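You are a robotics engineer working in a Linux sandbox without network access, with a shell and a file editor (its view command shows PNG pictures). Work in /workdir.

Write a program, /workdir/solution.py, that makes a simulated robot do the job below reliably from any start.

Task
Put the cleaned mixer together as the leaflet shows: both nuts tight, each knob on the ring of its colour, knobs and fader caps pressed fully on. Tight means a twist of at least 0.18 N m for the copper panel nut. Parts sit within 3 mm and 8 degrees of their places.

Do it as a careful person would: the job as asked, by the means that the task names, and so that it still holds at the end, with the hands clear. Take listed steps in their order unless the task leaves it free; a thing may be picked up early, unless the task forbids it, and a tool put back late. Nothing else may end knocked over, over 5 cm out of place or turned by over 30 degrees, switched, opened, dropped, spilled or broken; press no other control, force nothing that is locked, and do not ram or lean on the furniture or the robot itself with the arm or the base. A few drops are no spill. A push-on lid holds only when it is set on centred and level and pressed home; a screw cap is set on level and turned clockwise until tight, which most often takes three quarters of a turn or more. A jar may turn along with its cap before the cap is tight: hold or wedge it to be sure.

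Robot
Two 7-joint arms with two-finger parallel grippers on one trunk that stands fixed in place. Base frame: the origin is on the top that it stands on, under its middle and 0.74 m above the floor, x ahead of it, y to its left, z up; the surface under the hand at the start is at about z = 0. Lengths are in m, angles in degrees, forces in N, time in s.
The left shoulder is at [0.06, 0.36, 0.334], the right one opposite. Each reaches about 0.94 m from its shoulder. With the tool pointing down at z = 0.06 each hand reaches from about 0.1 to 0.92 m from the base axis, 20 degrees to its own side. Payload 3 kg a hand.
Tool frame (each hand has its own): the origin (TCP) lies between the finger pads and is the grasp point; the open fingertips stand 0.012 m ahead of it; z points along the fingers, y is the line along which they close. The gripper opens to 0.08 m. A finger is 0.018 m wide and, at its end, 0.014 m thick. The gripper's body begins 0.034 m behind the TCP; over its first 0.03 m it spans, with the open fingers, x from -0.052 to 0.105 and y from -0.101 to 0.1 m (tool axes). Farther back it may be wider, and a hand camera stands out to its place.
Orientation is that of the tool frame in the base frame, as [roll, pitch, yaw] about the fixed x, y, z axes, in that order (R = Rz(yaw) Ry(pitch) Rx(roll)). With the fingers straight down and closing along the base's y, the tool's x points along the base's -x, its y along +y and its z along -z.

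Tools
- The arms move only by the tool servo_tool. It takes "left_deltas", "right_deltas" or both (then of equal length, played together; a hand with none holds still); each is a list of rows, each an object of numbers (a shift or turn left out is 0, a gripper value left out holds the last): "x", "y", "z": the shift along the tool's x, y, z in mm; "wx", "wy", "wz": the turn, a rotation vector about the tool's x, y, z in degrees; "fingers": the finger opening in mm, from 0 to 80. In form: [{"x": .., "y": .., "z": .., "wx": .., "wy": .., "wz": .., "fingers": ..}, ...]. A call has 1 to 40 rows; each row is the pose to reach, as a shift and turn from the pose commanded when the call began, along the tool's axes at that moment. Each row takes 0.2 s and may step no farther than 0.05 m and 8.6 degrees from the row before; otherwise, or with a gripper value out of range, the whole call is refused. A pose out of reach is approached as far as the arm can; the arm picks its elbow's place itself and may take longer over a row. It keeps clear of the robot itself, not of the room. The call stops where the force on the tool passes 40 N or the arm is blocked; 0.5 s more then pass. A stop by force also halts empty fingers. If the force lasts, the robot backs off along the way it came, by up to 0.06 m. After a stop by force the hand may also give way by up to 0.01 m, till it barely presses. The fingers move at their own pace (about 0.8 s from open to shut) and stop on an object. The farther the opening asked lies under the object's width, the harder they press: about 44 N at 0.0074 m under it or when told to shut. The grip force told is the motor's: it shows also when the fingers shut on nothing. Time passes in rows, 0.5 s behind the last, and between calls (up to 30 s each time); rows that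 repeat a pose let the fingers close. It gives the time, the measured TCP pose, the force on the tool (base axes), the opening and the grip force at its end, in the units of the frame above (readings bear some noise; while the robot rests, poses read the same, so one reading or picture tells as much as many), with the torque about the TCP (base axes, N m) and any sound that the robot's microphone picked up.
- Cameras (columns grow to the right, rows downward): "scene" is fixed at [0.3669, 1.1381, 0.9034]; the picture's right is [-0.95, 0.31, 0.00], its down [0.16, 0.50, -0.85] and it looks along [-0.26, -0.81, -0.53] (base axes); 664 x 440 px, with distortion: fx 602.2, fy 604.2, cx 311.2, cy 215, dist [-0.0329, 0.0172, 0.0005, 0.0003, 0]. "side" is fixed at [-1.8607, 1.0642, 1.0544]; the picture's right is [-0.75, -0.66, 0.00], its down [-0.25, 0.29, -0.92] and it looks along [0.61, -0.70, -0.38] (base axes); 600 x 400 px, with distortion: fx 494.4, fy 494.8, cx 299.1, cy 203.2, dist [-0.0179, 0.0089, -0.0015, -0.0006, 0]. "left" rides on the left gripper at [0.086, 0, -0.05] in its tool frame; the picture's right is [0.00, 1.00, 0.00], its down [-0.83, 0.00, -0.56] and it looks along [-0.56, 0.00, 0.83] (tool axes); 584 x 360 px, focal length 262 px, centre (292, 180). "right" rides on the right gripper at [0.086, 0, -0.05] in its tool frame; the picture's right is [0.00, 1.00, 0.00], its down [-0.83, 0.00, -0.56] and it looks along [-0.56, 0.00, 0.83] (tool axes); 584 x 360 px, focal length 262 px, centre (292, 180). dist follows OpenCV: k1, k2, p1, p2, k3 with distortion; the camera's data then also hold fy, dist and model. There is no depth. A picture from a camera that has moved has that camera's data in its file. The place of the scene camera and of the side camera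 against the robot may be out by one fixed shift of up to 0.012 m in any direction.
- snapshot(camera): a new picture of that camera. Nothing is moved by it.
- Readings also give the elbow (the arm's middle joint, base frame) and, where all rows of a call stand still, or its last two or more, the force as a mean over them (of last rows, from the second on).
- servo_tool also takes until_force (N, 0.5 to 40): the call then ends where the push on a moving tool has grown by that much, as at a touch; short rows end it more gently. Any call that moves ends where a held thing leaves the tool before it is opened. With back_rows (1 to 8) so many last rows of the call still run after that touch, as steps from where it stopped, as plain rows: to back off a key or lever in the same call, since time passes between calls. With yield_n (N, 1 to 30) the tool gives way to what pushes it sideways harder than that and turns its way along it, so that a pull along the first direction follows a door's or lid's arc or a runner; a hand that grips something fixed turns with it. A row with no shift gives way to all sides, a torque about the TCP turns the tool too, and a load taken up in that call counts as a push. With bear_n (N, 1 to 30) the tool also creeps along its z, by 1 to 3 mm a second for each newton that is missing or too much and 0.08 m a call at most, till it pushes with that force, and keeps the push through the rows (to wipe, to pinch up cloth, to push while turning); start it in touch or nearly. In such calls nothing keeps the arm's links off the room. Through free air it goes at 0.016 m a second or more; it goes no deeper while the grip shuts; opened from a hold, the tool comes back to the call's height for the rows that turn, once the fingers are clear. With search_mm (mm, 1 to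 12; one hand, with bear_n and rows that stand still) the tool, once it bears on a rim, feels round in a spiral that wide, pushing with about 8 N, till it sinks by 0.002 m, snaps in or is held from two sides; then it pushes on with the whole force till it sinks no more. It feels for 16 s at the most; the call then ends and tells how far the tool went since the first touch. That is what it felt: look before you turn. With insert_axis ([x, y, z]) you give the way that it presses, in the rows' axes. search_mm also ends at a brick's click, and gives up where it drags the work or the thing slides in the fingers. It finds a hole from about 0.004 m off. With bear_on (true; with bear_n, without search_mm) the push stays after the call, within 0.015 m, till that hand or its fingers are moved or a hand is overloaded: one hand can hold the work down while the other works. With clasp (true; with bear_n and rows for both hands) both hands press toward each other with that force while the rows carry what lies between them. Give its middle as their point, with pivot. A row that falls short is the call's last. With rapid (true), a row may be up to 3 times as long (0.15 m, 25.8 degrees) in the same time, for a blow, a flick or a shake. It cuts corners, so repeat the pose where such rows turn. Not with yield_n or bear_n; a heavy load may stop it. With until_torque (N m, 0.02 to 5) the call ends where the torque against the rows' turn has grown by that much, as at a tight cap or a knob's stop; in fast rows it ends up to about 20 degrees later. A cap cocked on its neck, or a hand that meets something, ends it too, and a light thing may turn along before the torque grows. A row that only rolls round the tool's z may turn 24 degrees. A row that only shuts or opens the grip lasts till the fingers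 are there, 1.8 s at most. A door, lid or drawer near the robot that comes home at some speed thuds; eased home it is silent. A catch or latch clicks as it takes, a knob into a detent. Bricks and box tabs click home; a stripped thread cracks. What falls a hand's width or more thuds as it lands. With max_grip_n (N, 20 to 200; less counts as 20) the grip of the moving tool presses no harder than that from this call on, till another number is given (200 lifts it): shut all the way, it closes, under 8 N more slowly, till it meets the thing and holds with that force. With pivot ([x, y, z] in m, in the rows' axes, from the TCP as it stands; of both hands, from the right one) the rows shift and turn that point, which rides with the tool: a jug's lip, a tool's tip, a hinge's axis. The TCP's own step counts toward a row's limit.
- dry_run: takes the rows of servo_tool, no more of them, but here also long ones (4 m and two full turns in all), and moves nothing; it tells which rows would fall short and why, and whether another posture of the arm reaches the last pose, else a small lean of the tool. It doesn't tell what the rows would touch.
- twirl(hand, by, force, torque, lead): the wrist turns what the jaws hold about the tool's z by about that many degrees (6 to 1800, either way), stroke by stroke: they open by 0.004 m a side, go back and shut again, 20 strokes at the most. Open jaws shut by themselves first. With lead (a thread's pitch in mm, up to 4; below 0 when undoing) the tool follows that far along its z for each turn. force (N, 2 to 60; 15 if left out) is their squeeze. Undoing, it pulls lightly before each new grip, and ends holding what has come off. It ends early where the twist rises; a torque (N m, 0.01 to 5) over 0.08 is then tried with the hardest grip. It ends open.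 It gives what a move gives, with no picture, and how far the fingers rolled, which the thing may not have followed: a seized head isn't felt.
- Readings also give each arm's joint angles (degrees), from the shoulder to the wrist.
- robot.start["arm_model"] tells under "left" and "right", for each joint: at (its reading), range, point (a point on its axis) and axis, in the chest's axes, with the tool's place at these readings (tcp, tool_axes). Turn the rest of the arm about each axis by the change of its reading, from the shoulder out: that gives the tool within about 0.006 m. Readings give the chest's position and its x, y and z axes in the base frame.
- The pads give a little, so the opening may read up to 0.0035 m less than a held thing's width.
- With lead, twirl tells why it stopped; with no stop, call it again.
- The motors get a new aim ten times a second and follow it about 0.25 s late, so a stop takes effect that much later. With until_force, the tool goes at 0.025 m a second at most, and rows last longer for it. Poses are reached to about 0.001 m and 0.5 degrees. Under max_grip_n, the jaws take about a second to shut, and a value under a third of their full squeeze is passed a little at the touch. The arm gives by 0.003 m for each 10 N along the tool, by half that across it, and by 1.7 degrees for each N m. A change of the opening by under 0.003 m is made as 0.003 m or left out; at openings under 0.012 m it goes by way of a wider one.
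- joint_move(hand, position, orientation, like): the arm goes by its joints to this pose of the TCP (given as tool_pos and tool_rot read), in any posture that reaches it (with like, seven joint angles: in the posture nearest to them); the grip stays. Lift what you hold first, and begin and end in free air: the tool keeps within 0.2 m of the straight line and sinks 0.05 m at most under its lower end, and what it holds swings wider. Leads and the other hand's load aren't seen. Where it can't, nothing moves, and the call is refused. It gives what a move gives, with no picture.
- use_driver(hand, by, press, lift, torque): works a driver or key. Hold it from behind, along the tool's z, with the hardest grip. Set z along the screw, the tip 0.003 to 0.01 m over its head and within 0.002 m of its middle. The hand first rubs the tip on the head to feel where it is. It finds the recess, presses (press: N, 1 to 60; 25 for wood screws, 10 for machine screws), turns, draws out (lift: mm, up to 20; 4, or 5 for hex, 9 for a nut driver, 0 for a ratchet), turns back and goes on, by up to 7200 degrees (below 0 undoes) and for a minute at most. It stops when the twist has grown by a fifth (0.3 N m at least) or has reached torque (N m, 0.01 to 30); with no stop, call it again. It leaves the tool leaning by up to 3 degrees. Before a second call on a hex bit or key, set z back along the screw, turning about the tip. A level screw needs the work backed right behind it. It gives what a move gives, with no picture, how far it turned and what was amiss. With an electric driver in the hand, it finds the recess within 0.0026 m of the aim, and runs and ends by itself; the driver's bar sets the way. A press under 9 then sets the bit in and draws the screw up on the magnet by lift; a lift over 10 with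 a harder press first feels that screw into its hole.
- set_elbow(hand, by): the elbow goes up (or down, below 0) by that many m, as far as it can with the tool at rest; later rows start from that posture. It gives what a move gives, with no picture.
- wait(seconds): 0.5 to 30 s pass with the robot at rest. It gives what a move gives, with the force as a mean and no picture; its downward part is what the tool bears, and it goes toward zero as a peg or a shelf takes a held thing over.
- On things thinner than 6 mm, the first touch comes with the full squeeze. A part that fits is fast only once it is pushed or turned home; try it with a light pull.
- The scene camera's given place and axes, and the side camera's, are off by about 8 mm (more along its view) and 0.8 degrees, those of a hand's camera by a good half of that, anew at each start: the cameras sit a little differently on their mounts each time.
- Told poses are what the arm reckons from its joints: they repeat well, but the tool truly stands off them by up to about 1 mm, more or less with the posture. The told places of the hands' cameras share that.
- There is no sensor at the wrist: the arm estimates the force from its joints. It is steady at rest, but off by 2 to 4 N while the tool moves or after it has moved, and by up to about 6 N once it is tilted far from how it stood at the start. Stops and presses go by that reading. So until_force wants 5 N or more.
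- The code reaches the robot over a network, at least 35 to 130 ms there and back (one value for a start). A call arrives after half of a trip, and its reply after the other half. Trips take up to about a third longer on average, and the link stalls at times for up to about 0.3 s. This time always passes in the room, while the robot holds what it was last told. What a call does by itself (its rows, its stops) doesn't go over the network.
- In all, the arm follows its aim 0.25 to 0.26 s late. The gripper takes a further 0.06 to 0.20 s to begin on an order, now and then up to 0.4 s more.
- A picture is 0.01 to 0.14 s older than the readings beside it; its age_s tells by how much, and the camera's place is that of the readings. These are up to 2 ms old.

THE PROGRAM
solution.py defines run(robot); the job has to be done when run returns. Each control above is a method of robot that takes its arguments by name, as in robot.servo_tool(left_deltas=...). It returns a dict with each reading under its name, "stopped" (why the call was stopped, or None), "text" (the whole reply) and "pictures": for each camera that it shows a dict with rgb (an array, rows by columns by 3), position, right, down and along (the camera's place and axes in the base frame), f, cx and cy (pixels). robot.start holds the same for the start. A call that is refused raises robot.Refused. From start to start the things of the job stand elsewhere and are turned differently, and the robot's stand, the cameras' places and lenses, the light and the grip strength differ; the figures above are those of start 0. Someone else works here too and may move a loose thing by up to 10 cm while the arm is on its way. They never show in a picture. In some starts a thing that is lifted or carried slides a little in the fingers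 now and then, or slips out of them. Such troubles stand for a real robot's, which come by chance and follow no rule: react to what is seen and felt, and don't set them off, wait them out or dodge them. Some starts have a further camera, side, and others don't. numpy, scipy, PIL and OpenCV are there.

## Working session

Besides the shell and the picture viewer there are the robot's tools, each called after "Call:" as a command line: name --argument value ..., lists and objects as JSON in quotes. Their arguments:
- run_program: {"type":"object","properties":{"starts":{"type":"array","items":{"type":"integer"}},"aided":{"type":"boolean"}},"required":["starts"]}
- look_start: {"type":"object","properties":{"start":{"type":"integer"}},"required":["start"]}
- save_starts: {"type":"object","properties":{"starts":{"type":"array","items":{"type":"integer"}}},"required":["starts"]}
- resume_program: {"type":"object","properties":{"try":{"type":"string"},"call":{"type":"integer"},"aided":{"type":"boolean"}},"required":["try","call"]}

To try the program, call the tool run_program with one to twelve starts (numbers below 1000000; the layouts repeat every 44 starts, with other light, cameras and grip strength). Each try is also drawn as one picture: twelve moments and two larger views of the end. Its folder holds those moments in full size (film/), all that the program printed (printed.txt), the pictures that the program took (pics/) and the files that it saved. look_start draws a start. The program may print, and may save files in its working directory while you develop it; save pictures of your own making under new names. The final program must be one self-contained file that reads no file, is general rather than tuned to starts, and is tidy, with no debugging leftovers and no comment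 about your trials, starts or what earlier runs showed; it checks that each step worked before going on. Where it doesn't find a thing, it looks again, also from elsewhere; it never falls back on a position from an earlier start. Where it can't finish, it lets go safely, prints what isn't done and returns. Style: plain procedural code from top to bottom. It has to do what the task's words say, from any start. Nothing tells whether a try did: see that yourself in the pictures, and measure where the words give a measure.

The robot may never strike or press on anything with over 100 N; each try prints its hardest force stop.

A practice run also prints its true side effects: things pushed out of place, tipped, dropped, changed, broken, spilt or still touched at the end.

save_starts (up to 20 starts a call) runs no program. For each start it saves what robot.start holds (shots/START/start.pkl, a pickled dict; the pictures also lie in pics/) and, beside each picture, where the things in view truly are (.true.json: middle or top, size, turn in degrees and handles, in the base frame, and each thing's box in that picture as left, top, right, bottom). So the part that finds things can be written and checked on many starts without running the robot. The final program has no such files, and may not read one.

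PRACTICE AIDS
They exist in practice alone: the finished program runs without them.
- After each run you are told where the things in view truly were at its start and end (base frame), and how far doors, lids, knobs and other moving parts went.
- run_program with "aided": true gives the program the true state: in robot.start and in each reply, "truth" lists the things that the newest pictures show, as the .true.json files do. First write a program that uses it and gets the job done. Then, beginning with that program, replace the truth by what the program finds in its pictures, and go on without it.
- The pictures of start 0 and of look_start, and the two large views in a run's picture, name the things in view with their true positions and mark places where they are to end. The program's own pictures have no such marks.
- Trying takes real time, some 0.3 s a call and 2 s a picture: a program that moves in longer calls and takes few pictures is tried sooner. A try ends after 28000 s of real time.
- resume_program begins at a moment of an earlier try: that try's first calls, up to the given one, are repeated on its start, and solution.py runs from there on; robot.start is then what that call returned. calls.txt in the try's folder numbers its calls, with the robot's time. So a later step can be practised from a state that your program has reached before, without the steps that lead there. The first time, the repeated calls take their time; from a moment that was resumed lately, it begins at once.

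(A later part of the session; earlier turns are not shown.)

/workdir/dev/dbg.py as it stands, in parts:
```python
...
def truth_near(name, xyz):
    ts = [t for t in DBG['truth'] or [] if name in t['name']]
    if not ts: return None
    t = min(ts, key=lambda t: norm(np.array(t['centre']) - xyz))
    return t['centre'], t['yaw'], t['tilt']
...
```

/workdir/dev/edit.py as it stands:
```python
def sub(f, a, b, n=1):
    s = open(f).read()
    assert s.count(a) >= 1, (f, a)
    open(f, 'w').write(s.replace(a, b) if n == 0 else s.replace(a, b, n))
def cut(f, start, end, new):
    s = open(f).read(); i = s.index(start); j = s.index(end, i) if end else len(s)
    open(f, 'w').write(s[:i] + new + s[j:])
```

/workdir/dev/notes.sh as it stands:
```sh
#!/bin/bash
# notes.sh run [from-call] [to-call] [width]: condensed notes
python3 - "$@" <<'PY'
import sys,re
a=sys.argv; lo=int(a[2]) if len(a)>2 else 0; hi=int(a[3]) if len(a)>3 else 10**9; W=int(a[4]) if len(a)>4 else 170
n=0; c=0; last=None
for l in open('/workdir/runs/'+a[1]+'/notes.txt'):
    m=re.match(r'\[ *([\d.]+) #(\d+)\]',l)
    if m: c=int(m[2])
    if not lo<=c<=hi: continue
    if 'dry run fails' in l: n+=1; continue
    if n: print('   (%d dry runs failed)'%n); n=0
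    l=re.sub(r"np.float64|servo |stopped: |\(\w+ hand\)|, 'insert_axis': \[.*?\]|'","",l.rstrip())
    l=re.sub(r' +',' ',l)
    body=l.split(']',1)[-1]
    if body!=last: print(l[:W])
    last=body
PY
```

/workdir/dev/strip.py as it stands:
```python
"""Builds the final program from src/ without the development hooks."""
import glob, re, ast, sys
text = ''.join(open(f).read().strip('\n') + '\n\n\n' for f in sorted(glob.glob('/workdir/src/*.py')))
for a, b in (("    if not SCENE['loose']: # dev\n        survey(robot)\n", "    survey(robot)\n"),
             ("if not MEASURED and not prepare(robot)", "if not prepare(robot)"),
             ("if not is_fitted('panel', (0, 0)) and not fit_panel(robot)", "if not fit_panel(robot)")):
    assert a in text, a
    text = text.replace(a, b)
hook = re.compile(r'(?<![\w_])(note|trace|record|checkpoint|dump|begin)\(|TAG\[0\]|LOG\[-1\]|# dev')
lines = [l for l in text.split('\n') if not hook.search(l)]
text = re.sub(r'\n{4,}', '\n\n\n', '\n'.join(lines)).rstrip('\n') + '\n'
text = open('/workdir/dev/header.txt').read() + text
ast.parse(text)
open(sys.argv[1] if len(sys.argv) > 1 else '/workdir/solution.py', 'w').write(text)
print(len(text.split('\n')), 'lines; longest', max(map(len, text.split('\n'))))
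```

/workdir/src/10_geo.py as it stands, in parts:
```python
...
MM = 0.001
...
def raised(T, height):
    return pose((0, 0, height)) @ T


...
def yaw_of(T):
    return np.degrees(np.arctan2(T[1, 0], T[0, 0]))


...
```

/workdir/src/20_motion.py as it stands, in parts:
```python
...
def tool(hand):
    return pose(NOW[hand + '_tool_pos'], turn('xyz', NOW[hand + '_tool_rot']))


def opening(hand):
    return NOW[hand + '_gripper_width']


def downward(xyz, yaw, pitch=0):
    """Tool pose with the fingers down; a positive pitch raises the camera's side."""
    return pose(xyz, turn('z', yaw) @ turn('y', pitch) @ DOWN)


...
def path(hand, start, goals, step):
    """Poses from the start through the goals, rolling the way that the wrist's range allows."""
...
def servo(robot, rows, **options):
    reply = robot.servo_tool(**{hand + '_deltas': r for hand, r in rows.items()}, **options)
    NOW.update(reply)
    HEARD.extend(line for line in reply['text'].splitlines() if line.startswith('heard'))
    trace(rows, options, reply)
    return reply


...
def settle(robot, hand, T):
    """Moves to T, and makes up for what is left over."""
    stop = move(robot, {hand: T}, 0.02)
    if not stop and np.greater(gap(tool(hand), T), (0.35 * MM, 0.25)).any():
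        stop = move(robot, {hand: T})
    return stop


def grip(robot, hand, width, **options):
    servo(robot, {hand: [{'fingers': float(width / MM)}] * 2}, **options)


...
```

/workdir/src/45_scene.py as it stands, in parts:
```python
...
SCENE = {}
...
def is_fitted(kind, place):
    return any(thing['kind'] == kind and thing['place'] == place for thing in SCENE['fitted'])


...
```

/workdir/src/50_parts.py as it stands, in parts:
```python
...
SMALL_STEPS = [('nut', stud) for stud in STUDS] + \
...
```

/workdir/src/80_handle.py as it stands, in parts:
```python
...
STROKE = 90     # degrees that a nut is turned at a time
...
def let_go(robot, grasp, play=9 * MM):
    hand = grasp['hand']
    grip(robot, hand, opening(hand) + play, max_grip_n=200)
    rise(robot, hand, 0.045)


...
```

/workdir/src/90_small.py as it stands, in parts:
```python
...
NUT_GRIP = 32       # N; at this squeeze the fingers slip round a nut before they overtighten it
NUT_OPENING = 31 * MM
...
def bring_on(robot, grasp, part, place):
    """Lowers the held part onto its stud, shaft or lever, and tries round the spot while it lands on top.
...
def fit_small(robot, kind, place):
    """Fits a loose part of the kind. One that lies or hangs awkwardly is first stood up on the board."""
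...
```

View /workdir/runs/051_start106/film.png

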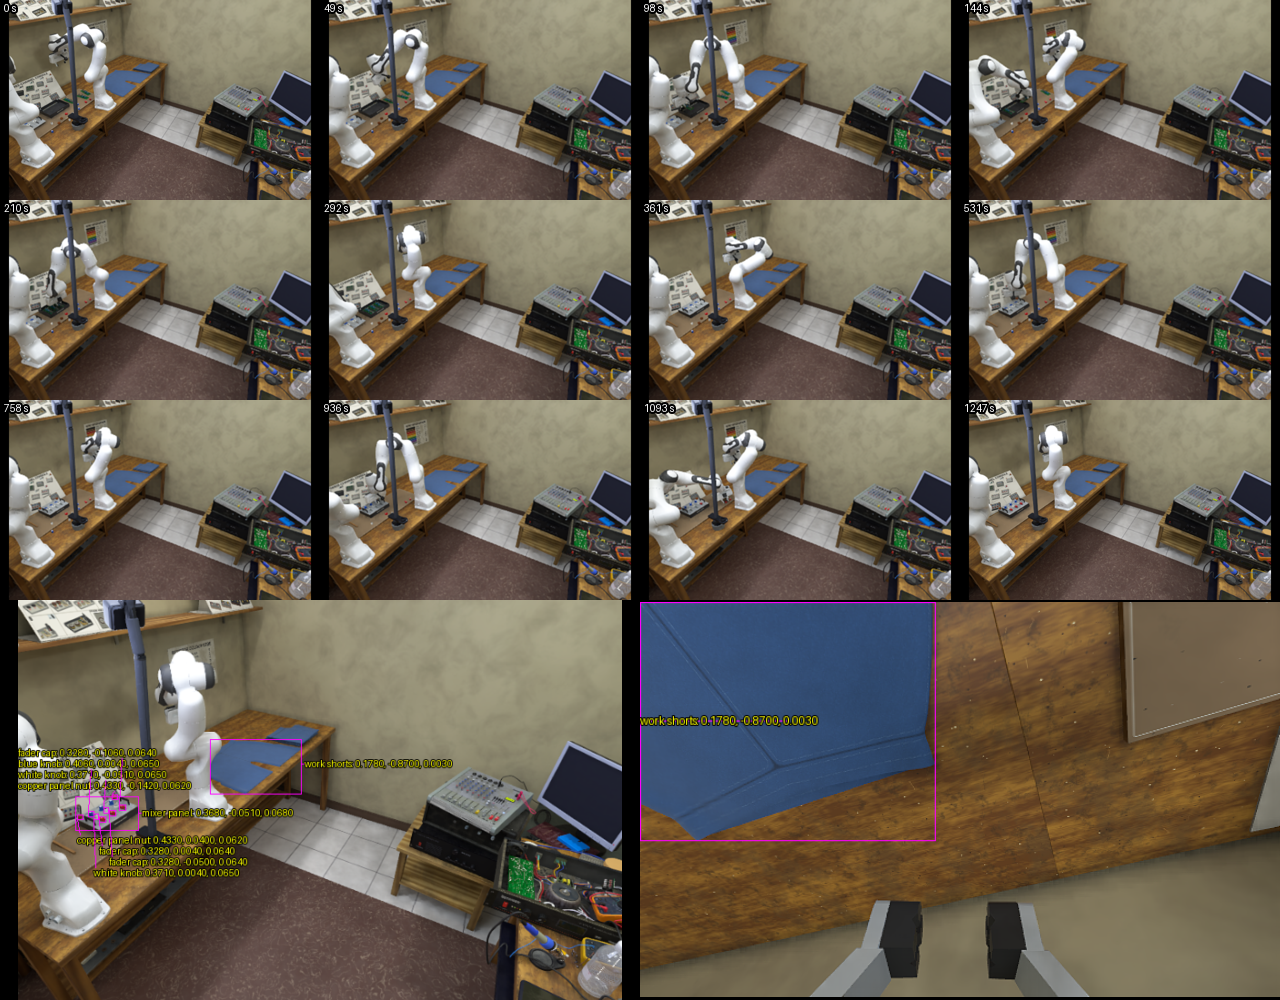

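```bash
cd /workdir && grep -h "twist" runs/051_start283/notes.txt | cut -c1-140; grep -B4 -A4 "lost" runs/051_start283/notes.txt | cut -c1-150; grep -B4 -A4 "lost" runs/051_start378/notes.txt | cut -c1-150; cp -r src old/src_051; python3 dev/strip.py /tmp/final.py && python3 dev/lint.py /tmp/final.py; wc /tmp/final.py
```

```text
[ 460.2 #224] twist 0.35 [ 0.07 -0.1  -0.08  0.03 -0.07  0.18  0.22  0.35  0.35  0.28  0.23  0.18  0.23] 25.9
[ 634.0 #300] twist 0.05 [-0.16 -0.13 -0.12 -0.15 -0.13  0.01 -0.13  0.05  0.02 -0.13 -0.21 -0.21 -0.2 ] 25.2
[ 671.1 #335] twist 0.11 [-0.14 -0.04 -0.05  0.03  0.11  0.05  0.06  0.02 -0.09 -0.22 -0.23 -0.12 -0.27] 26.5
[ 708.7 #370] twist 0.35 [0.22 0.2  0.09 0.03 0.01 0.35 0.21 0.07 0.04 0.08 0.1  0.11 0.17] 25.0
[ 768.0 #396]   joint_move {'hand': 'left', 'position': [0.36, 0.62, 0.28]} stopped: None pos [359.9 619.9 279.6] F [3.1, 0.2, 1.9] M [-0.18, 0.22, 0.
[ 768.0 #397] grasp blue left (256 -184 28.5 yaw -90 pitch 0) straight cost 8 open 28
[ 776.2 #400]   agreement -1.0
[ 776.2 #400] inspect blue False 
[ 776.2 #400] lost blue near [ 0.26 -0.18  0.02]
[ 793.9 #407]   found blue (304.8 -158.0 21.0 | yaw 13.7 tilt 0.0) 0.96
[ 809.2 #411] grasp blue left (305 -158 28.5 yaw -90 pitch 0) straight cost 8 open 28
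[ 816.9 #414]   face 0 1.0 [-0.39  0.49] tilt was 0
[ 816.9 #414]   agreement 1
[ 698.3 #341] CHECKPOINT step4
[ 709.2 #344] grasp blue right (302 233 28.5 yaw 75 pitch 0) straight cost 8 open 28
[ 717.4 #347]   agreement -1.0
[ 717.4 #347] inspect blue False 
[ 717.4 #347] lost blue near [0.3  0.23 0.02]
[ 734.2 #354]   found blue (320.6 138.4 21.0 | yaw -10.0 tilt 0.0) 0.86
[ 734.2 #355] grasp blue left (321 138 28.5 yaw -15 pitch 0) straight cost 8 open 28
[ 744.2 #357]   face 0 1.0 [ 0.19 -0.06] tilt was 0
[ 744.2 #357]   agreement 1
1958 lines; longest 121
unused globals []
 1957 12531 92141 /tmp/final.py
```

```bash
cd /workdir && python3 dev/strip.py /tmp/final2.py; n=$(grep -n "^# -* cameras" /tmp/final2.py | cut -d: -f1); head -$n /tmp/final2.py; grep -n "^# ---" /tmp/final2.py
```

```text
1958 lines; longest 121
"""Puts the mixer together: three cards, the panel, two nuts, six knobs and three fader caps, in that order.

All things are found with the hand cameras, by fitting their known shapes to the pictures. Each part is looked at
again before it is gripped and once more in the fingers, and each step is checked by sight, touch or sound.
"""
from itertools import product

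import cv2
import numpy as np
from scipy.optimize import least_squares
from scipy.spatial.transform import Rotation

MM = 0.001
HANDS = ('left', 'right')
OTHER = {'left': 'right', 'right': 'left'}
SIDE = {'left': 1, 'right': -1}
UP = np.array([0.0, 0.0, 1.0])


# ------------------------------------------------------------------ poses

def pose(xyz=(0, 0, 0), rot=None):
    T = np.eye(4)
    T[:3, 3] = xyz
    if rot is not None:
        T[:3, :3] = rot
    return T


def turn(axes, degrees):
    return Rotation.from_euler(axes, degrees, degrees=True).as_matrix()


def spin(vector):
    return Rotation.from_rotvec(vector).as_matrix()


def nudge(six):
    return pose(six[:3], spin(six[3:6]))


def six_of(T):
    return np.r_[T[:3, 3], Rotation.from_matrix(T[:3, :3]).as_rotvec()]


def inv(T):
    return pose(-T[:3, :3].T @ T[:3, 3], T[:3, :3].T)


def apply(T, points):
    return np.asarray(points) @ T[:3, :3].T + T[:3, 3]


def raised(T, height):
    return pose((0, 0, height)) @ T


def norm(v):
    return np.linalg.norm(v, axis=-1)


def unit(v):
    return np.asarray(v) / np.maximum(norm(v), 1e-12)[..., None]


def wrap(degrees, period=360):
    return (degrees + period / 2) % period - period / 2


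def yaw_of(T):
    return np.degrees(np.arctan2(T[1, 0], T[0, 0]))


def tilt_of(T):
    return np.degrees(np.arccos(np.clip(T[2, 2], -1, 1)))


def gap(A, B):
    """Distance and angle (degrees) between two poses."""
    d = six_of(inv(A) @ B)
    return norm(d[:3]), np.degrees(norm(d[3:]))


def swing(a, b):
    """Rotation vector of the shortest turn from direction a to direction b."""
    axis = np.cross(a, b)
    return unit(axis) * np.arctan2(norm(axis), np.dot(a, b))


def best_of(results):
    """Of poses with their scores, the pair with the highest score."""
    return max(results, key=lambda result: result[1])


# ------------------------------------------------------------------ arms

DOWN = np.diag([-1.0, 1.0, -1.0])
NOW = {}        # newest readings
HEARD = []      # sounds so far


def tool(hand):
    return pose(NOW[hand + '_tool_pos'], turn('xyz', NOW[hand + '_tool_rot']))


def opening(hand):
    return NOW[hand + '_gripper_width']


def downward(xyz, yaw, pitch=0):
    """Tool pose with the fingers down; a positive pitch raises the camera's side."""
    return pose(xyz, turn('z', yaw) @ turn('y', pitch) @ DOWN)


def from_shoulder(hand, xyz):
    return np.array([xyz[0] - 0.06, xyz[1] - 0.36 * SIDE[hand]])


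def from_columns(points):
    """How far each point is from the nearer arm's column."""
    return np.min([norm(from_shoulder(hand, np.transpose(points)).T) for hand in HANDS], 0)


def bearing(hand, xyz):
    x, y = from_shoulder(hand, xyz)
    return np.degrees(np.arctan2(y, x))


def lean_and_roll(T):
    leaning = swing(-UP, T[:3, 2])
    return leaning, yaw_of(spin(-leaning) @ T[:3, :3] @ DOWN)


def wrist_at(hand, T):
    """About where the last joint stands with the tool at T."""
    return wrap(SIDE[hand] * (lean_and_roll(T)[1] - bearing(hand, T[:3, 3])) + 45) - 45


def path(hand, start, goals, step):
    """Poses from the start through the goals, rolling the way that the wrist's range allows."""
    poses = []
    for goal in goals:
        (lean0, roll0), (lean1, _) = lean_and_roll(start), lean_and_roll(goal)
        roll = SIDE[hand] * (wrist_at(hand, goal) - wrist_at(hand, start))
        roll += bearing(hand, goal[:3, 3]) - bearing(hand, start[:3, 3])
        shift = goal[:3, 3] - start[:3, 3]
        angle = np.hypot(roll, np.degrees(norm(lean1 - lean0)))
        count = int(np.ceil(max(norm(shift) / step, angle / min(7.5, 400 * step), 1) - 0.02))
        for s in np.arange(1, count + 1) / count:
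            rot = spin(lean0 + s * (lean1 - lean0)) @ turn('z', roll0 + s * roll) @ DOWN
            poses.append(pose(start[:3, 3] + s * shift, rot))
        start = goal
    return poses


def rows_for(hand, poses, **extra):
    rows, vector = [], np.zeros(3)
    for T in poses:
        d = six_of(inv(tool(hand)) @ T)
        vector = min((d[3:], d[3:] - 2 * np.pi * unit(d[3:])), key=lambda v: norm(v - vector))
        values = np.r_[d[:3] / MM, np.degrees(vector)].tolist()
        rows.append(dict(zip(('x', 'y', 'z', 'wx', 'wy', 'wz'), values), **extra))
    return rows


def servo(robot, rows, **options):
    reply = robot.servo_tool(**{hand + '_deltas': r for hand, r in rows.items()}, **options)
    NOW.update(reply)
    HEARD.extend(line for line in reply['text'].splitlines() if line.startswith('heard'))
    return reply


def move(robot, goals, step=0.04, fingers=None, **options):
    """Takes each hand through its goals; returns why it stopped short, or None."""
    paths = {hand: path(hand, tool(hand), g if isinstance(g, list) else [g], step) for hand, g in goals.items()}
    length = max(len(p) for p in paths.values()) + 1
    paths = {hand: p + p[-1:] * (length - len(p)) for hand, p in paths.items()}
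    extra = {} if fingers is None else {'fingers': float(fingers / MM)}
    chunk = int(np.ceil(length / np.ceil(length / (22 if step > 0.01 else 40))))
    for first in range(0, length, chunk):
        parts = {hand: p[first:first + chunk] for hand, p in paths.items()}
        reply = servo(robot, {hand: rows_for(hand, p, **extra) for hand, p in parts.items()}, **options)
        if reply['stopped']:
            return reply['stopped']
        if 'out of reach' in reply['text'] and any(np.greater(gap(tool(hand), p[-1]), (2 * MM, 1.5)).any()
                                                   for hand, p in parts.items()):
            return 'out of reach'
    return None


def settle(robot, hand, T):
    """Moves to T, and makes up for what is left over."""
    stop = move(robot, {hand: T}, 0.02)
    if not stop and np.greater(gap(tool(hand), T), (0.35 * MM, 0.25)).any():
        stop = move(robot, {hand: T})
    return stop


def grip(robot, hand, width, **options):
    servo(robot, {hand: [{'fingers': float(width / MM)}] * 2}, **options)


def rise(robot, hand, height):
    return move(robot, {hand: raised(tool(hand), height)}, 0.02)


def lower(robot, hand, T, step, beyond=0.0):
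    """Lowers the tool to T, and beyond, till it touches something; gives how high above T it ended."""
    for _ in range(3):
        before = tool(hand)[2, 3]
        stop = move(robot, {hand: raised(T, -beyond)}, step, until_force=7)
        height = tool(hand)[2, 3] - T[2, 3]
        resting = height < 2.5 * MM or before - tool(hand)[2, 3] < 1.5 * MM
        if resting or not stop or 'its limit' in stop or 'blocked' in stop:
            break
    return height


def holding(hand):
    return opening(hand) > 4 * MM and NOW[hand + '_gripper_force'] > 8


# ------------------------------------------------------------------ cameras
20:# ------------------------------------------------------------------ poses
95:# ------------------------------------------------------------------ arms
223:# ------------------------------------------------------------------ cameras
317:# ------------------------------------------------------------------ fitting outlines to pictures
420:# ------------------------------------------------------------------ the large parts
560:# ------------------------------------------------------------------ what stands where
668:# ------------------------------------------------------------------ the small parts
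910:# ------------------------------------------------------------------ getting about
1079:# ------------------------------------------------------------------ finding things
1315:# ------------------------------------------------------------------ taking hold and letting go
1531:# ------------------------------------------------------------------ cards and panel
1686:# ------------------------------------------------------------------ nuts, knobs and caps
1894:# ------------------------------------------------------------------ the job
```

```bash
cd /workdir && grep -n "STROKE =" src/*.py; for s in 273 283 106; do grep -h "mixer (\|measured\|CHECKPOINT\|twist" runs/051_start$s/notes.txt | cut -c1-75 | head -19 | grep -v CHECK; echo; done; grep -n "" runs/051_start283/calls.txt | sed -n '275,282p' | cut -c1-160; dev/notes.sh 051_start283 228 272 200; awk 'length>120' /tmp/final.py; cat dev/build.sh
```

```text
src/80_handle.py:9:STROKE = 90     # degrees that a nut is turned at a time
[  37.1 #21] measured left (415.1 0.2 30.4 | yaw 0.2 tilt 0.1) (415.4 -0.3 
[  73.4 #37] measured right (415.7 0.1 29.3 | yaw -0.4 tilt 0.0) (415.3 -0.
[ 305.5 #160] mixer (415.7 0.2 29.4 | yaw -0.5 tilt 0.3) 0.96
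[ 439.8 #219] twist 0.54 [ 0.54  0.15  0.31  0.34  0.12  0.22  0.16 -0.07  
[ 518.5 #256] mixer (416.3 -1.3 29.4 | yaw -0.9 tilt 0.2) 0.87
[ 651.4 #316] twist 0.44 [ 0.2   0.34 -0.16  0.03 -0.08  0.32  0.37  0.44  
[ 679.1 #330] mixer (418.8 -1.9 29.3 | yaw -2.5 tilt 0.3) 0.96
[ 717.5 #348] mixer (418.8 -1.6 29.3 | yaw -2.4 tilt 0.4) 0.98
[ 771.5 #370] mixer (418.2 -1.7 30.7 | yaw -1.8 tilt 0.2) 0.97
[ 810.8 #388] mixer (417.7 -2.0 30.7 | yaw -1.9 tilt 0.2) 0.99

[  37.4 #21] measured left (415.4 0.0 30.3 | yaw -0.1 tilt 0.1) (415.1 -0.2
[  72.6 #37] measured right (415.4 -0.3 30.3 | yaw -0.1 tilt 0.1) (415.2 -0
[ 307.6 #158] mixer (415.6 -0.4 30.5 | yaw -0.6 tilt 0.1) 0.97
[ 460.2 #224] twist 0.35 [ 0.07 -0.1  -0.08  0.03 -0.07  0.18  0.22  0.35  
[ 496.7 #240] mixer (415.1 -1.1 30.4 | yaw -1.2 tilt 0.2) 0.9
[ 634.0 #300] twist 0.05 [-0.16 -0.13 -0.12 -0.15 -0.13  0.01 -0.13  0.05  
[ 671.1 #335] twist 0.11 [-0.14 -0.04 -0.05  0.03  0.11  0.05  0.06  0.02 -
[ 708.7 #370] twist 0.35 [0.22 0.2  0.09 0.03 0.01 0.35 0.21 0.07 0.04 0.08
[ 737.8 #384] mixer (415.9 -0.7 30.6 | yaw -1.5 tilt 0.2) 1.0
[ 834.7 #421] mixer (415.9 -0.3 30.5 | yaw -1.4 tilt 0.0) 0.98
[ 888.6 #442] mixer (415.9 -0.7 30.5 | yaw -1.5 tilt 0.1) 1.0

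[  36.6 #21] measured left (364.7 -50.2 30.1 | yaw 0.1 tilt 0.1) (364.6 -49
[  75.0 #39] measured right (364.8 -49.8 30.2 | yaw -0.1 tilt 0.1) (364.9 -
[ 303.2 #181] measured left (365.2 -49.5 30.8 | yaw 0.3 tilt 0.1) (365.3 -4
[ 442.6 #243] mixer (366.3 -51.0 31.5 | yaw -0.1 tilt 0.2) 0.72
[ 579.8 #303] twist 0.33 [ 0.16  0.33  0.28  0.22  0.27  0.28  0.31  0.17  
[ 605.7 #317] mixer (367.3 -50.6 30.9 | yaw 0.1 tilt 0.3) 0.68
[ 743.0 #376] twist 0.7 [0.38 0.47 0.7  0.49 0.38 0.18 0.26 0.08 0.13 0.11 
[ 788.6 #395] mixer (367.5 -50.7 30.3 | yaw -0.0 tilt 0.2) 0.98
[ 828.2 #413] mixer (367.5 -50.9 30.2 | yaw 0.0 tilt 0.3) 0.93
[ 888.6 #440] mixer (367.6 -51.0 29.6 | yaw -0.2 tilt 0.7) 0.9

275:275 612.5 s servo_tool
276:276 613.3 s servo_tool
277:277 614.1 s servo_tool
278:278 614.9 s servo_tool
279:279 615.6 s servo_tool
280:280 616.4 s servo_tool
281:281 617.3 s servo_tool
282:282 618.1 s servo_tool
[ 464.9 #228] CHECKPOINT step1
[ 472.0 #229] joint_move {hand: left, position: [0.36, 0.62, 0.28]} None pos [360. 620.4 280.1] F [0.6, 1.2, 1.1] M [-0.26, 0.07, 0.14] w 0.0801 q [17.3, -39.6, -55.8, 148.1, -36.5, 62.2, 7.6]
[ 472.0 #230] grasp nut right (213 299 26.5 yaw 150 pitch 0) straight cost 11 open 35
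[ 479.9 #233] face 0 1.0 [0.24 0.02] tilt was 0
[ 479.9 #233] face 180 0.47 [-0.14 0.06] tilt was 0
[ 479.9 #233] agreement 1
[ 479.9 #233] inspect nut (213.8 298.8 19.0 | yaw 0.0 tilt 0.0)
[ 479.9 #234] grasp nut right (214 299 26.5 yaw 150 pitch 0) straight cost 11 open 35
[ 490.7 #237] gripped 23.0 for 22.6 44.4 off [ 0.6 -0.71 0.48]
[ 496.7 #240] mixer (415.1 -1.1 30.4 | yaw -1.2 tilt 0.2) 0.9
[ 496.7 #240] in hand nut [ 0.04 -0.12 0.13] 1.0
[ 503.7 #244] [right] 21 {until_force: 7} row 11 : touch pos [482.4 88.3 75.7] F [0.8, -0.5, -2.6] M [0.1, -0.01, 0.22] w 0.023 43.9
[ 505.4 #245] [right] 12 {until_force: 7} row 6 : touch pos [482.4 88.3 75.7] F [-0.1, -1.4, 0.0] M [0.1, -0.03, 0.22] w 0.023 44.2
[ 505.4 #245] rests at 6.4 [0. 0.]
[ 508.6 #247] [right] 8 {} None pos [482.5 88.6 75.5] F [0.3, -2.4, 3.2] M [0.32, 0.09, 0.03] w 0.023 44.0
[ 510.2 #248] [right] 8 {until_force: 7} row 5 : touch pos [482.5 88.6 75.5] F [1.4, -0.8, 0.0] M [0.22, 0.21, 0.06] w 0.023 44.1
[ 510.2 #248] pulled up 0.0
    """Takes the cast that these white or grey points show out of the hand's further pictures, if it passes the slack."""
#!/bin/bash
# build.sh main.py [checkpoint.pkl] : development build
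cd /workdir; cat src/*.py dev/dbg.py > solution.py
if [ -n "$2" ]; then python3 -c "
import sys,zlib,base64,pickle
b=open('$2','rb').read(); print('STATE =',repr(base64.b64encode(zlib.compress(b)).decode())); print('call',pickle.loads(b)['calls'],file=sys.stderr)" >> solution.py; else echo "STATE = None" >> solution.py; fi
cat "$1" >> solution.py; python3 -c "import ast;ast.parse(open('solution.py').read())"
python3 dev/lint.py solution.py | grep UNDEFINED | grep -v "^load "; true
```

```bash
cd /workdir && python3 - <<'E'
import sys; sys.path.insert(0,'dev')
from edit import sub
sub('src/30_vision.py','"""Takes the cast that these white or grey points show out of the hand\'s further pictures, if it passes the slack."""','"""Takes the cast that these white or grey points show, if it passes the slack, out of the pictures to come."""')
E
cat > dev/m_turns.py <<'E'
def assemble(robot):
    hand = 'right' if tool('right')[2, 3] < 0.1 else 'left'
    def nut():
        robot.snapshot(camera='scene')
        robot.snapshot(camera=hand)
        return truth_near('panel nut', tool(hand)[:3, 3])
    print('begin', nut(), opening(hand))
    angles = np.linspace(0, -STROKE, 5).tolist()
    stroke = [{'wz': a} for a in angles[1:]] + [{'wz': a, 'fingers': 0} for a in angles[::-1]]
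    stroke.append({'fingers': NUT_OPENING / MM})
    grip(robot, hand, NUT_OPENING)
    for k in range(5):
        servo(robot, {hand: stroke}, max_grip_n=NUT_GRIP)
        print(k, nut())
    return []
def withdraw(robot): pass
E
dev/build.sh dev/m_turns.py; sed -n '298,304p' runs/051_start283/calls.txt; grep -h "twist 0.2" runs/041_*/notes.txt -H | cut -c1-160
```

```text
298 632.5 s servo_tool
299 633.2 s servo_tool
300 634.0 s servo_tool
301 635.0 s servo_tool
302 636.2 s servo_tool
303 637.3 s servo_tool
304 638.3 s servo_tool
runs/041_start102/notes.txt:[ 428.7 #223] twist 0.2 [-0.05 -0.13 -0.03  0.08  0.2   0.14  0.16  0.1   0.18  0.11  0.11  0.11  0.09] 30.9
runs/041_start66/notes.txt:[ 617.9 #291] twist 0.29 [-0.27 -0.06 -0.02 -0.07  0.03  0.03  0.11  0.03 -0.02 -0.02 -0.1   0.09  0.29] 29.0
runs/041_start72/notes.txt:[ 450.1 #229] twist 0.25 [ 0.25  0.18  0.22 -0.08 -0.03 -0.06 -0.11 -0.17  0.06  0.18  0.23  0.15  0.23] 31.8
```

Call:
resume_program --try "051_start283" --call 302 --aided true

```text
start 283: the program ran to its end; ended at 658 s after 18 calls; force stops 0; side effects: none; picture: runs/052_start283/film.png
truly, at the start (base frame, m): channel card middle [0.42, -0.17, 0.031], turned -90.0 degrees; channel card middle [0.413, -0.258, 0.031], turned 100.0 degrees; channel card middle [0.494, -0.338, 0.031], turned 84.0 degrees; mixer panel middle [0.41, 0.26, 0.04], turned -90.0 degrees; copper panel nut middle [0.185, 0.075, 0.007], turned 3.0 degrees; copper panel nut middle [0.213, 0.299, 0.019], turned 30.0 degrees; blue knob middle [0.184, 0.224, 0.009], turned -84.0 degrees; white knob middle [0.211, -0.094, 0.021], turned -59.0 degrees; fader cap middle [0.221, -0.138, 0.02], turned -101.0 degrees; blue knob middle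 [0.247, 0.133, 0.021], turned -142.0 degrees; white knob middle [0.301, 0.143, 0.021], turned -134.0 degrees; fader cap middle [0.187, -0.295, 0.011], turned 97.0 degrees; blue knob middle [0.255, -0.184, 0.021], turned -165.0 degrees; white knob middle [0.185, 0.132, 0.008], turned 88.0 degrees; fader cap middle [0.232, 0.032, 0.02], turned -11.0 degrees; mixer leaflet middle [0.642, 0.017, 0.133], turned -92.0 degrees
truly, at the end (base frame, m): channel card middle [0.416, 0.055, 0.049], turned -91.0 degrees; channel card middle [0.416, -0.001, 0.049], turned -91.0 degrees; channel card middle [0.415, -0.055, 0.049], turned -91.0 degrees; mixer panel middle [0.415, 0.0, 0.068], turned -91.0 degrees; copper panel nut middle [0.48, -0.093, 0.062], turned 19.0 degrees; copper panel nut middle [0.483, 0.089, 0.062], turned -97.0 degrees; blue knob middle [0.184, 0.224, 0.009], turned -84.0 degrees; white knob middle [0.211, -0.094, 0.021], turned -59.0 degrees; fader cap middle [0.221, -0.138, 0.02], turned -101.0 degrees; blue knob middle [0.247, 0.133, 0.021], turned -142.0 degrees; white knob middle [0.301, 0.143, 0.021], turned -134.0 degrees; fader cap middle [0.187, -0.295, 0.011], turned 97.0 degrees; blue knob middle [0.255, -0.184, 0.021], turned -165.0 degrees; white knob middle [0.185, 0.132, 0.008], turned 88.0 degrees; fader cap middle [0.232, 0.032, 0.02], turned -11.0 degrees; mixer case middle [0.415, 0.0, 0.037], turned -91.0 degrees
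begin ([0.483, 0.089, 0.062], -96.0, 0) 0.0308
0 ([0.483, 0.089, 0.062], -96.0, 0)
1 ([0.483, 0.089, 0.062], -97.0, 0)
2 ([0.483, 0.089, 0.062], -97.0, 0)
3 ([0.483, 0.089, 0.062], -97.0, 0)
4 ([0.483, 0.089, 0.062], -97.0, 0)
The mixer is put together.
```

```bash
cd /workdir && cat > dev/m_turns2.py <<'E'
def screw_on(robot, grasp, nut, place):
    hand = grasp['hand']
    def state():
        robot.snapshot(camera=hand)
        return truth_near('panel nut', tool(hand)[:3, 3])
    goal = bring_on(robot, grasp, nut, place)
    if goal is None:
        return False
    home = downward((goal @ grasp['held'])[:3, 3] + (0, 0, 7.5 * MM), yaw_of(SCENE['case']) - STROKE / 2)
    angles = np.linspace(0, -STROKE, 5).tolist()
    stroke = [{'wz': a} for a in angles[1:]] + [{'wz': a, 'fingers': 0} for a in angles[::-1]]
    stroke.append({'fingers': NUT_OPENING / MM})
    grip(robot, hand, NUT_OPENING)
    out, n = [(1, state()[1])], 1
    for k in range(7):
        settle(robot, hand, raised(home, max(0, 5 - k) * MM))
        for c in ((4,) if k < 5 else (1, 1, 1, 1)):
            servo(robot, {hand: stroke * c}, max_grip_n=NUT_GRIP); n += c
            out.append((n, state()[1]))
    print(hand, out)
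    let_go(robot, grasp, 4 * MM)
    return True
def assemble(robot):
    for kind, place in SMALL_STEPS[:2]:
        if not is_fitted(kind, place): fit_small(robot, kind, place)
    return []
def withdraw(robot): pass
E
dev/build.sh dev/m_turns2.py runs/051_start273/cp_step0.pkl
```

```text
call 150
```

Call:
resume_program --try "051_start273" --call 150 --aided true

```text
start 273: the program ran to its end; ended at 582 s after 142 calls; force stops 0; side effects: none; picture: runs/053_start273/film.png
truly, at the start (base frame, m): channel card middle [0.42, -0.17, 0.031], turned -90.0 degrees; channel card middle [0.42, -0.245, 0.031], turned 90.0 degrees; channel card middle [0.442, -0.41, 0.03], turned 4.0 degrees; mixer panel middle [0.41, 0.26, 0.04], turned -90.0 degrees; copper panel nut middle [0.245, -0.124, 0.019], turned -12.0 degrees; copper panel nut middle [0.268, 0.085, 0.019], turned -97.0 degrees; blue knob middle [0.278, 0.012, 0.021], turned 88.0 degrees; white knob middle [0.264, 0.179, 0.021], turned 98.0 degrees; fader cap middle [0.244, -0.018, 0.02], turned -65.0 degrees; blue knob middle [0.261, -0.308, 0.021], turned 38.0 degrees; white knob middle [0.244, 0.138, 0.021], turned -166.0 degrees; fader cap middle [0.179, -0.265, 0.008], turned -111.0 degrees; blue knob middle [0.275, 0.326, 0.021], turned 146.0 degrees; white knob middle [0.192, 0.068, 0.009], turned -177.0 degrees; fader cap middle [0.26, -0.379, 0.02], turned -60.0 degrees; mixer leaflet middle [0.64, 0.002, 0.133], turned -91.0 degrees
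truly, at the end (base frame, m): channel card middle [0.417, 0.056, 0.049], turned -92.0 degrees; channel card middle [0.416, 0.0, 0.049], turned -92.0 degrees; channel card middle [0.414, -0.054, 0.049], turned -92.0 degrees; mixer panel middle [0.416, 0.0, 0.068], turned -92.0 degrees; copper panel nut middle [0.485, 0.089, 0.061], turned 5.0 degrees; copper panel nut middle [0.48, -0.093, 0.062], turned -139.0 degrees; blue knob middle [0.278, 0.012, 0.021], turned 88.0 degrees; white knob middle [0.264, 0.179, 0.021], turned 98.0 degrees; fader cap middle [0.244, -0.018, 0.02], turned -65.0 degrees; blue knob middle [0.261, -0.308, 0.021], turned 38.0 degrees; white knob middle [0.244, 0.138, 0.021], turned -166.0 degrees; fader cap middle [0.179, -0.265, 0.008], turned -111.0 degrees; blue knob middle [0.275, 0.326, 0.021], turned 146.0 degrees; white knob middle [0.192, 0.068, 0.009], turned -177.0 degrees; fader cap middle [0.26, -0.379, 0.02], turned -60.0 degrees; mixer case middle [0.416, 0.0, 0.037], turned -92.0 degrees
right [(1, 157.0), (5, 173.0), (9, -180.0), (13, -178.0), (17, -170.0), (21, -159.0), (22, 111.0), (23, 23.0), (24, -66.0), (25, -136.0), (26, -138.0), (27, -138.0), (28, -138.0), (29, -138.0)]
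right [(1, -61.0), (5, -59.0), (9, -54.0), (13, -35.0), (17, -21.0), (21, -11.0), (22, -97.0), (23, 179.0), (24, 91.0), (25, 8.0), (26, 7.0), (27, 6.0), (28, 6.0), (29, 5.0)]
The mixer is put together.
```

```bash
cd /workdir && dev/build.sh dev/m_turns.py; sed -n '290,296p' runs/041_start66/calls.txt
```

```text
290 617.0 s servo_tool
291 617.9 s servo_tool
292 618.9 s servo_tool
293 620.1 s servo_tool
294 621.3 s servo_tool
295 622.7 s servo_tool
296 627.5 s dry_run
```

Call:
resume_program --try "041_start66" --call 293 --aided true

```text
start 66: the program ran to its end; ended at 643 s after 18 calls; force stops 0; side effects: none; picture: runs/054_start66/film.png
truly, at the start (base frame, m): channel card middle [0.42, -0.17, 0.031], turned -90.0 degrees; channel card middle [0.42, -0.245, 0.031], turned 90.0 degrees; channel card middle [0.429, -0.382, 0.031], turned 165.0 degrees; mixer panel middle [0.41, 0.26, 0.04], turned -90.0 degrees; copper panel nut middle [0.27, 0.259, 0.019], turned -50.0 degrees; copper panel nut middle [0.225, 0.078, 0.019], turned 66.0 degrees; blue knob middle [0.189, 0.139, 0.008], turned -92.0 degrees; white knob middle [0.168, -0.041, 0.009], turned -86.0 degrees; fader cap middle [0.214, -0.007, 0.02], turned 7.0 degrees; blue knob middle [0.261, 0.002, 0.021], turned -58.0 degrees; white knob middle [0.179, -0.134, 0.009], turned -92.0 degrees; fader cap middle [0.196, 0.012, 0.007], turned 83.0 degrees; blue knob middle [0.279, 0.082, 0.021], turned -67.0 degrees; white knob middle [0.225, -0.162, 0.021], turned -155.0 degrees; fader cap middle [0.242, -0.332, 0.02], turned 19.0 degrees; mixer leaflet middle [0.637, 0.016, 0.133], turned -90.0 degrees
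truly, at the end (base frame, m): channel card middle [0.417, 0.055, 0.049], turned -91.0 degrees; channel card middle [0.416, 0.0, 0.049], turned -91.0 degrees; channel card middle [0.416, -0.055, 0.049], turned -90.0 degrees; mixer panel middle [0.415, 0.001, 0.068], turned -91.0 degrees; copper panel nut middle [0.483, 0.09, 0.061], turned 87.0 degrees; fader cap middle [0.242, -0.332, 0.02], turned 18.0 degrees; mixer case middle [0.416, 0.0, 0.037], turned -91.0 degrees; brown job board middle [0.365, 0.0, 0.012], turned -90.0 degrees; mixer leaflet middle [0.637, 0.016, 0.133], turned -90.0 degrees; green job board middle [0.51, 0.01, -0.333], turned -90.0 degrees
begin ([0.482, 0.091, 0.062], 92.0, 0) 0.0313
0 ([0.482, 0.091, 0.062], 92.0, 0)
1 ([0.482, 0.091, 0.062], 91.0, 0)
2 ([0.483, 0.091, 0.061], 88.0, 0)
3 ([0.483, 0.09, 0.061], 88.0, 0)
4 ([0.483, 0.09, 0.061], 87.0, 0)
The mixer is put together.
```

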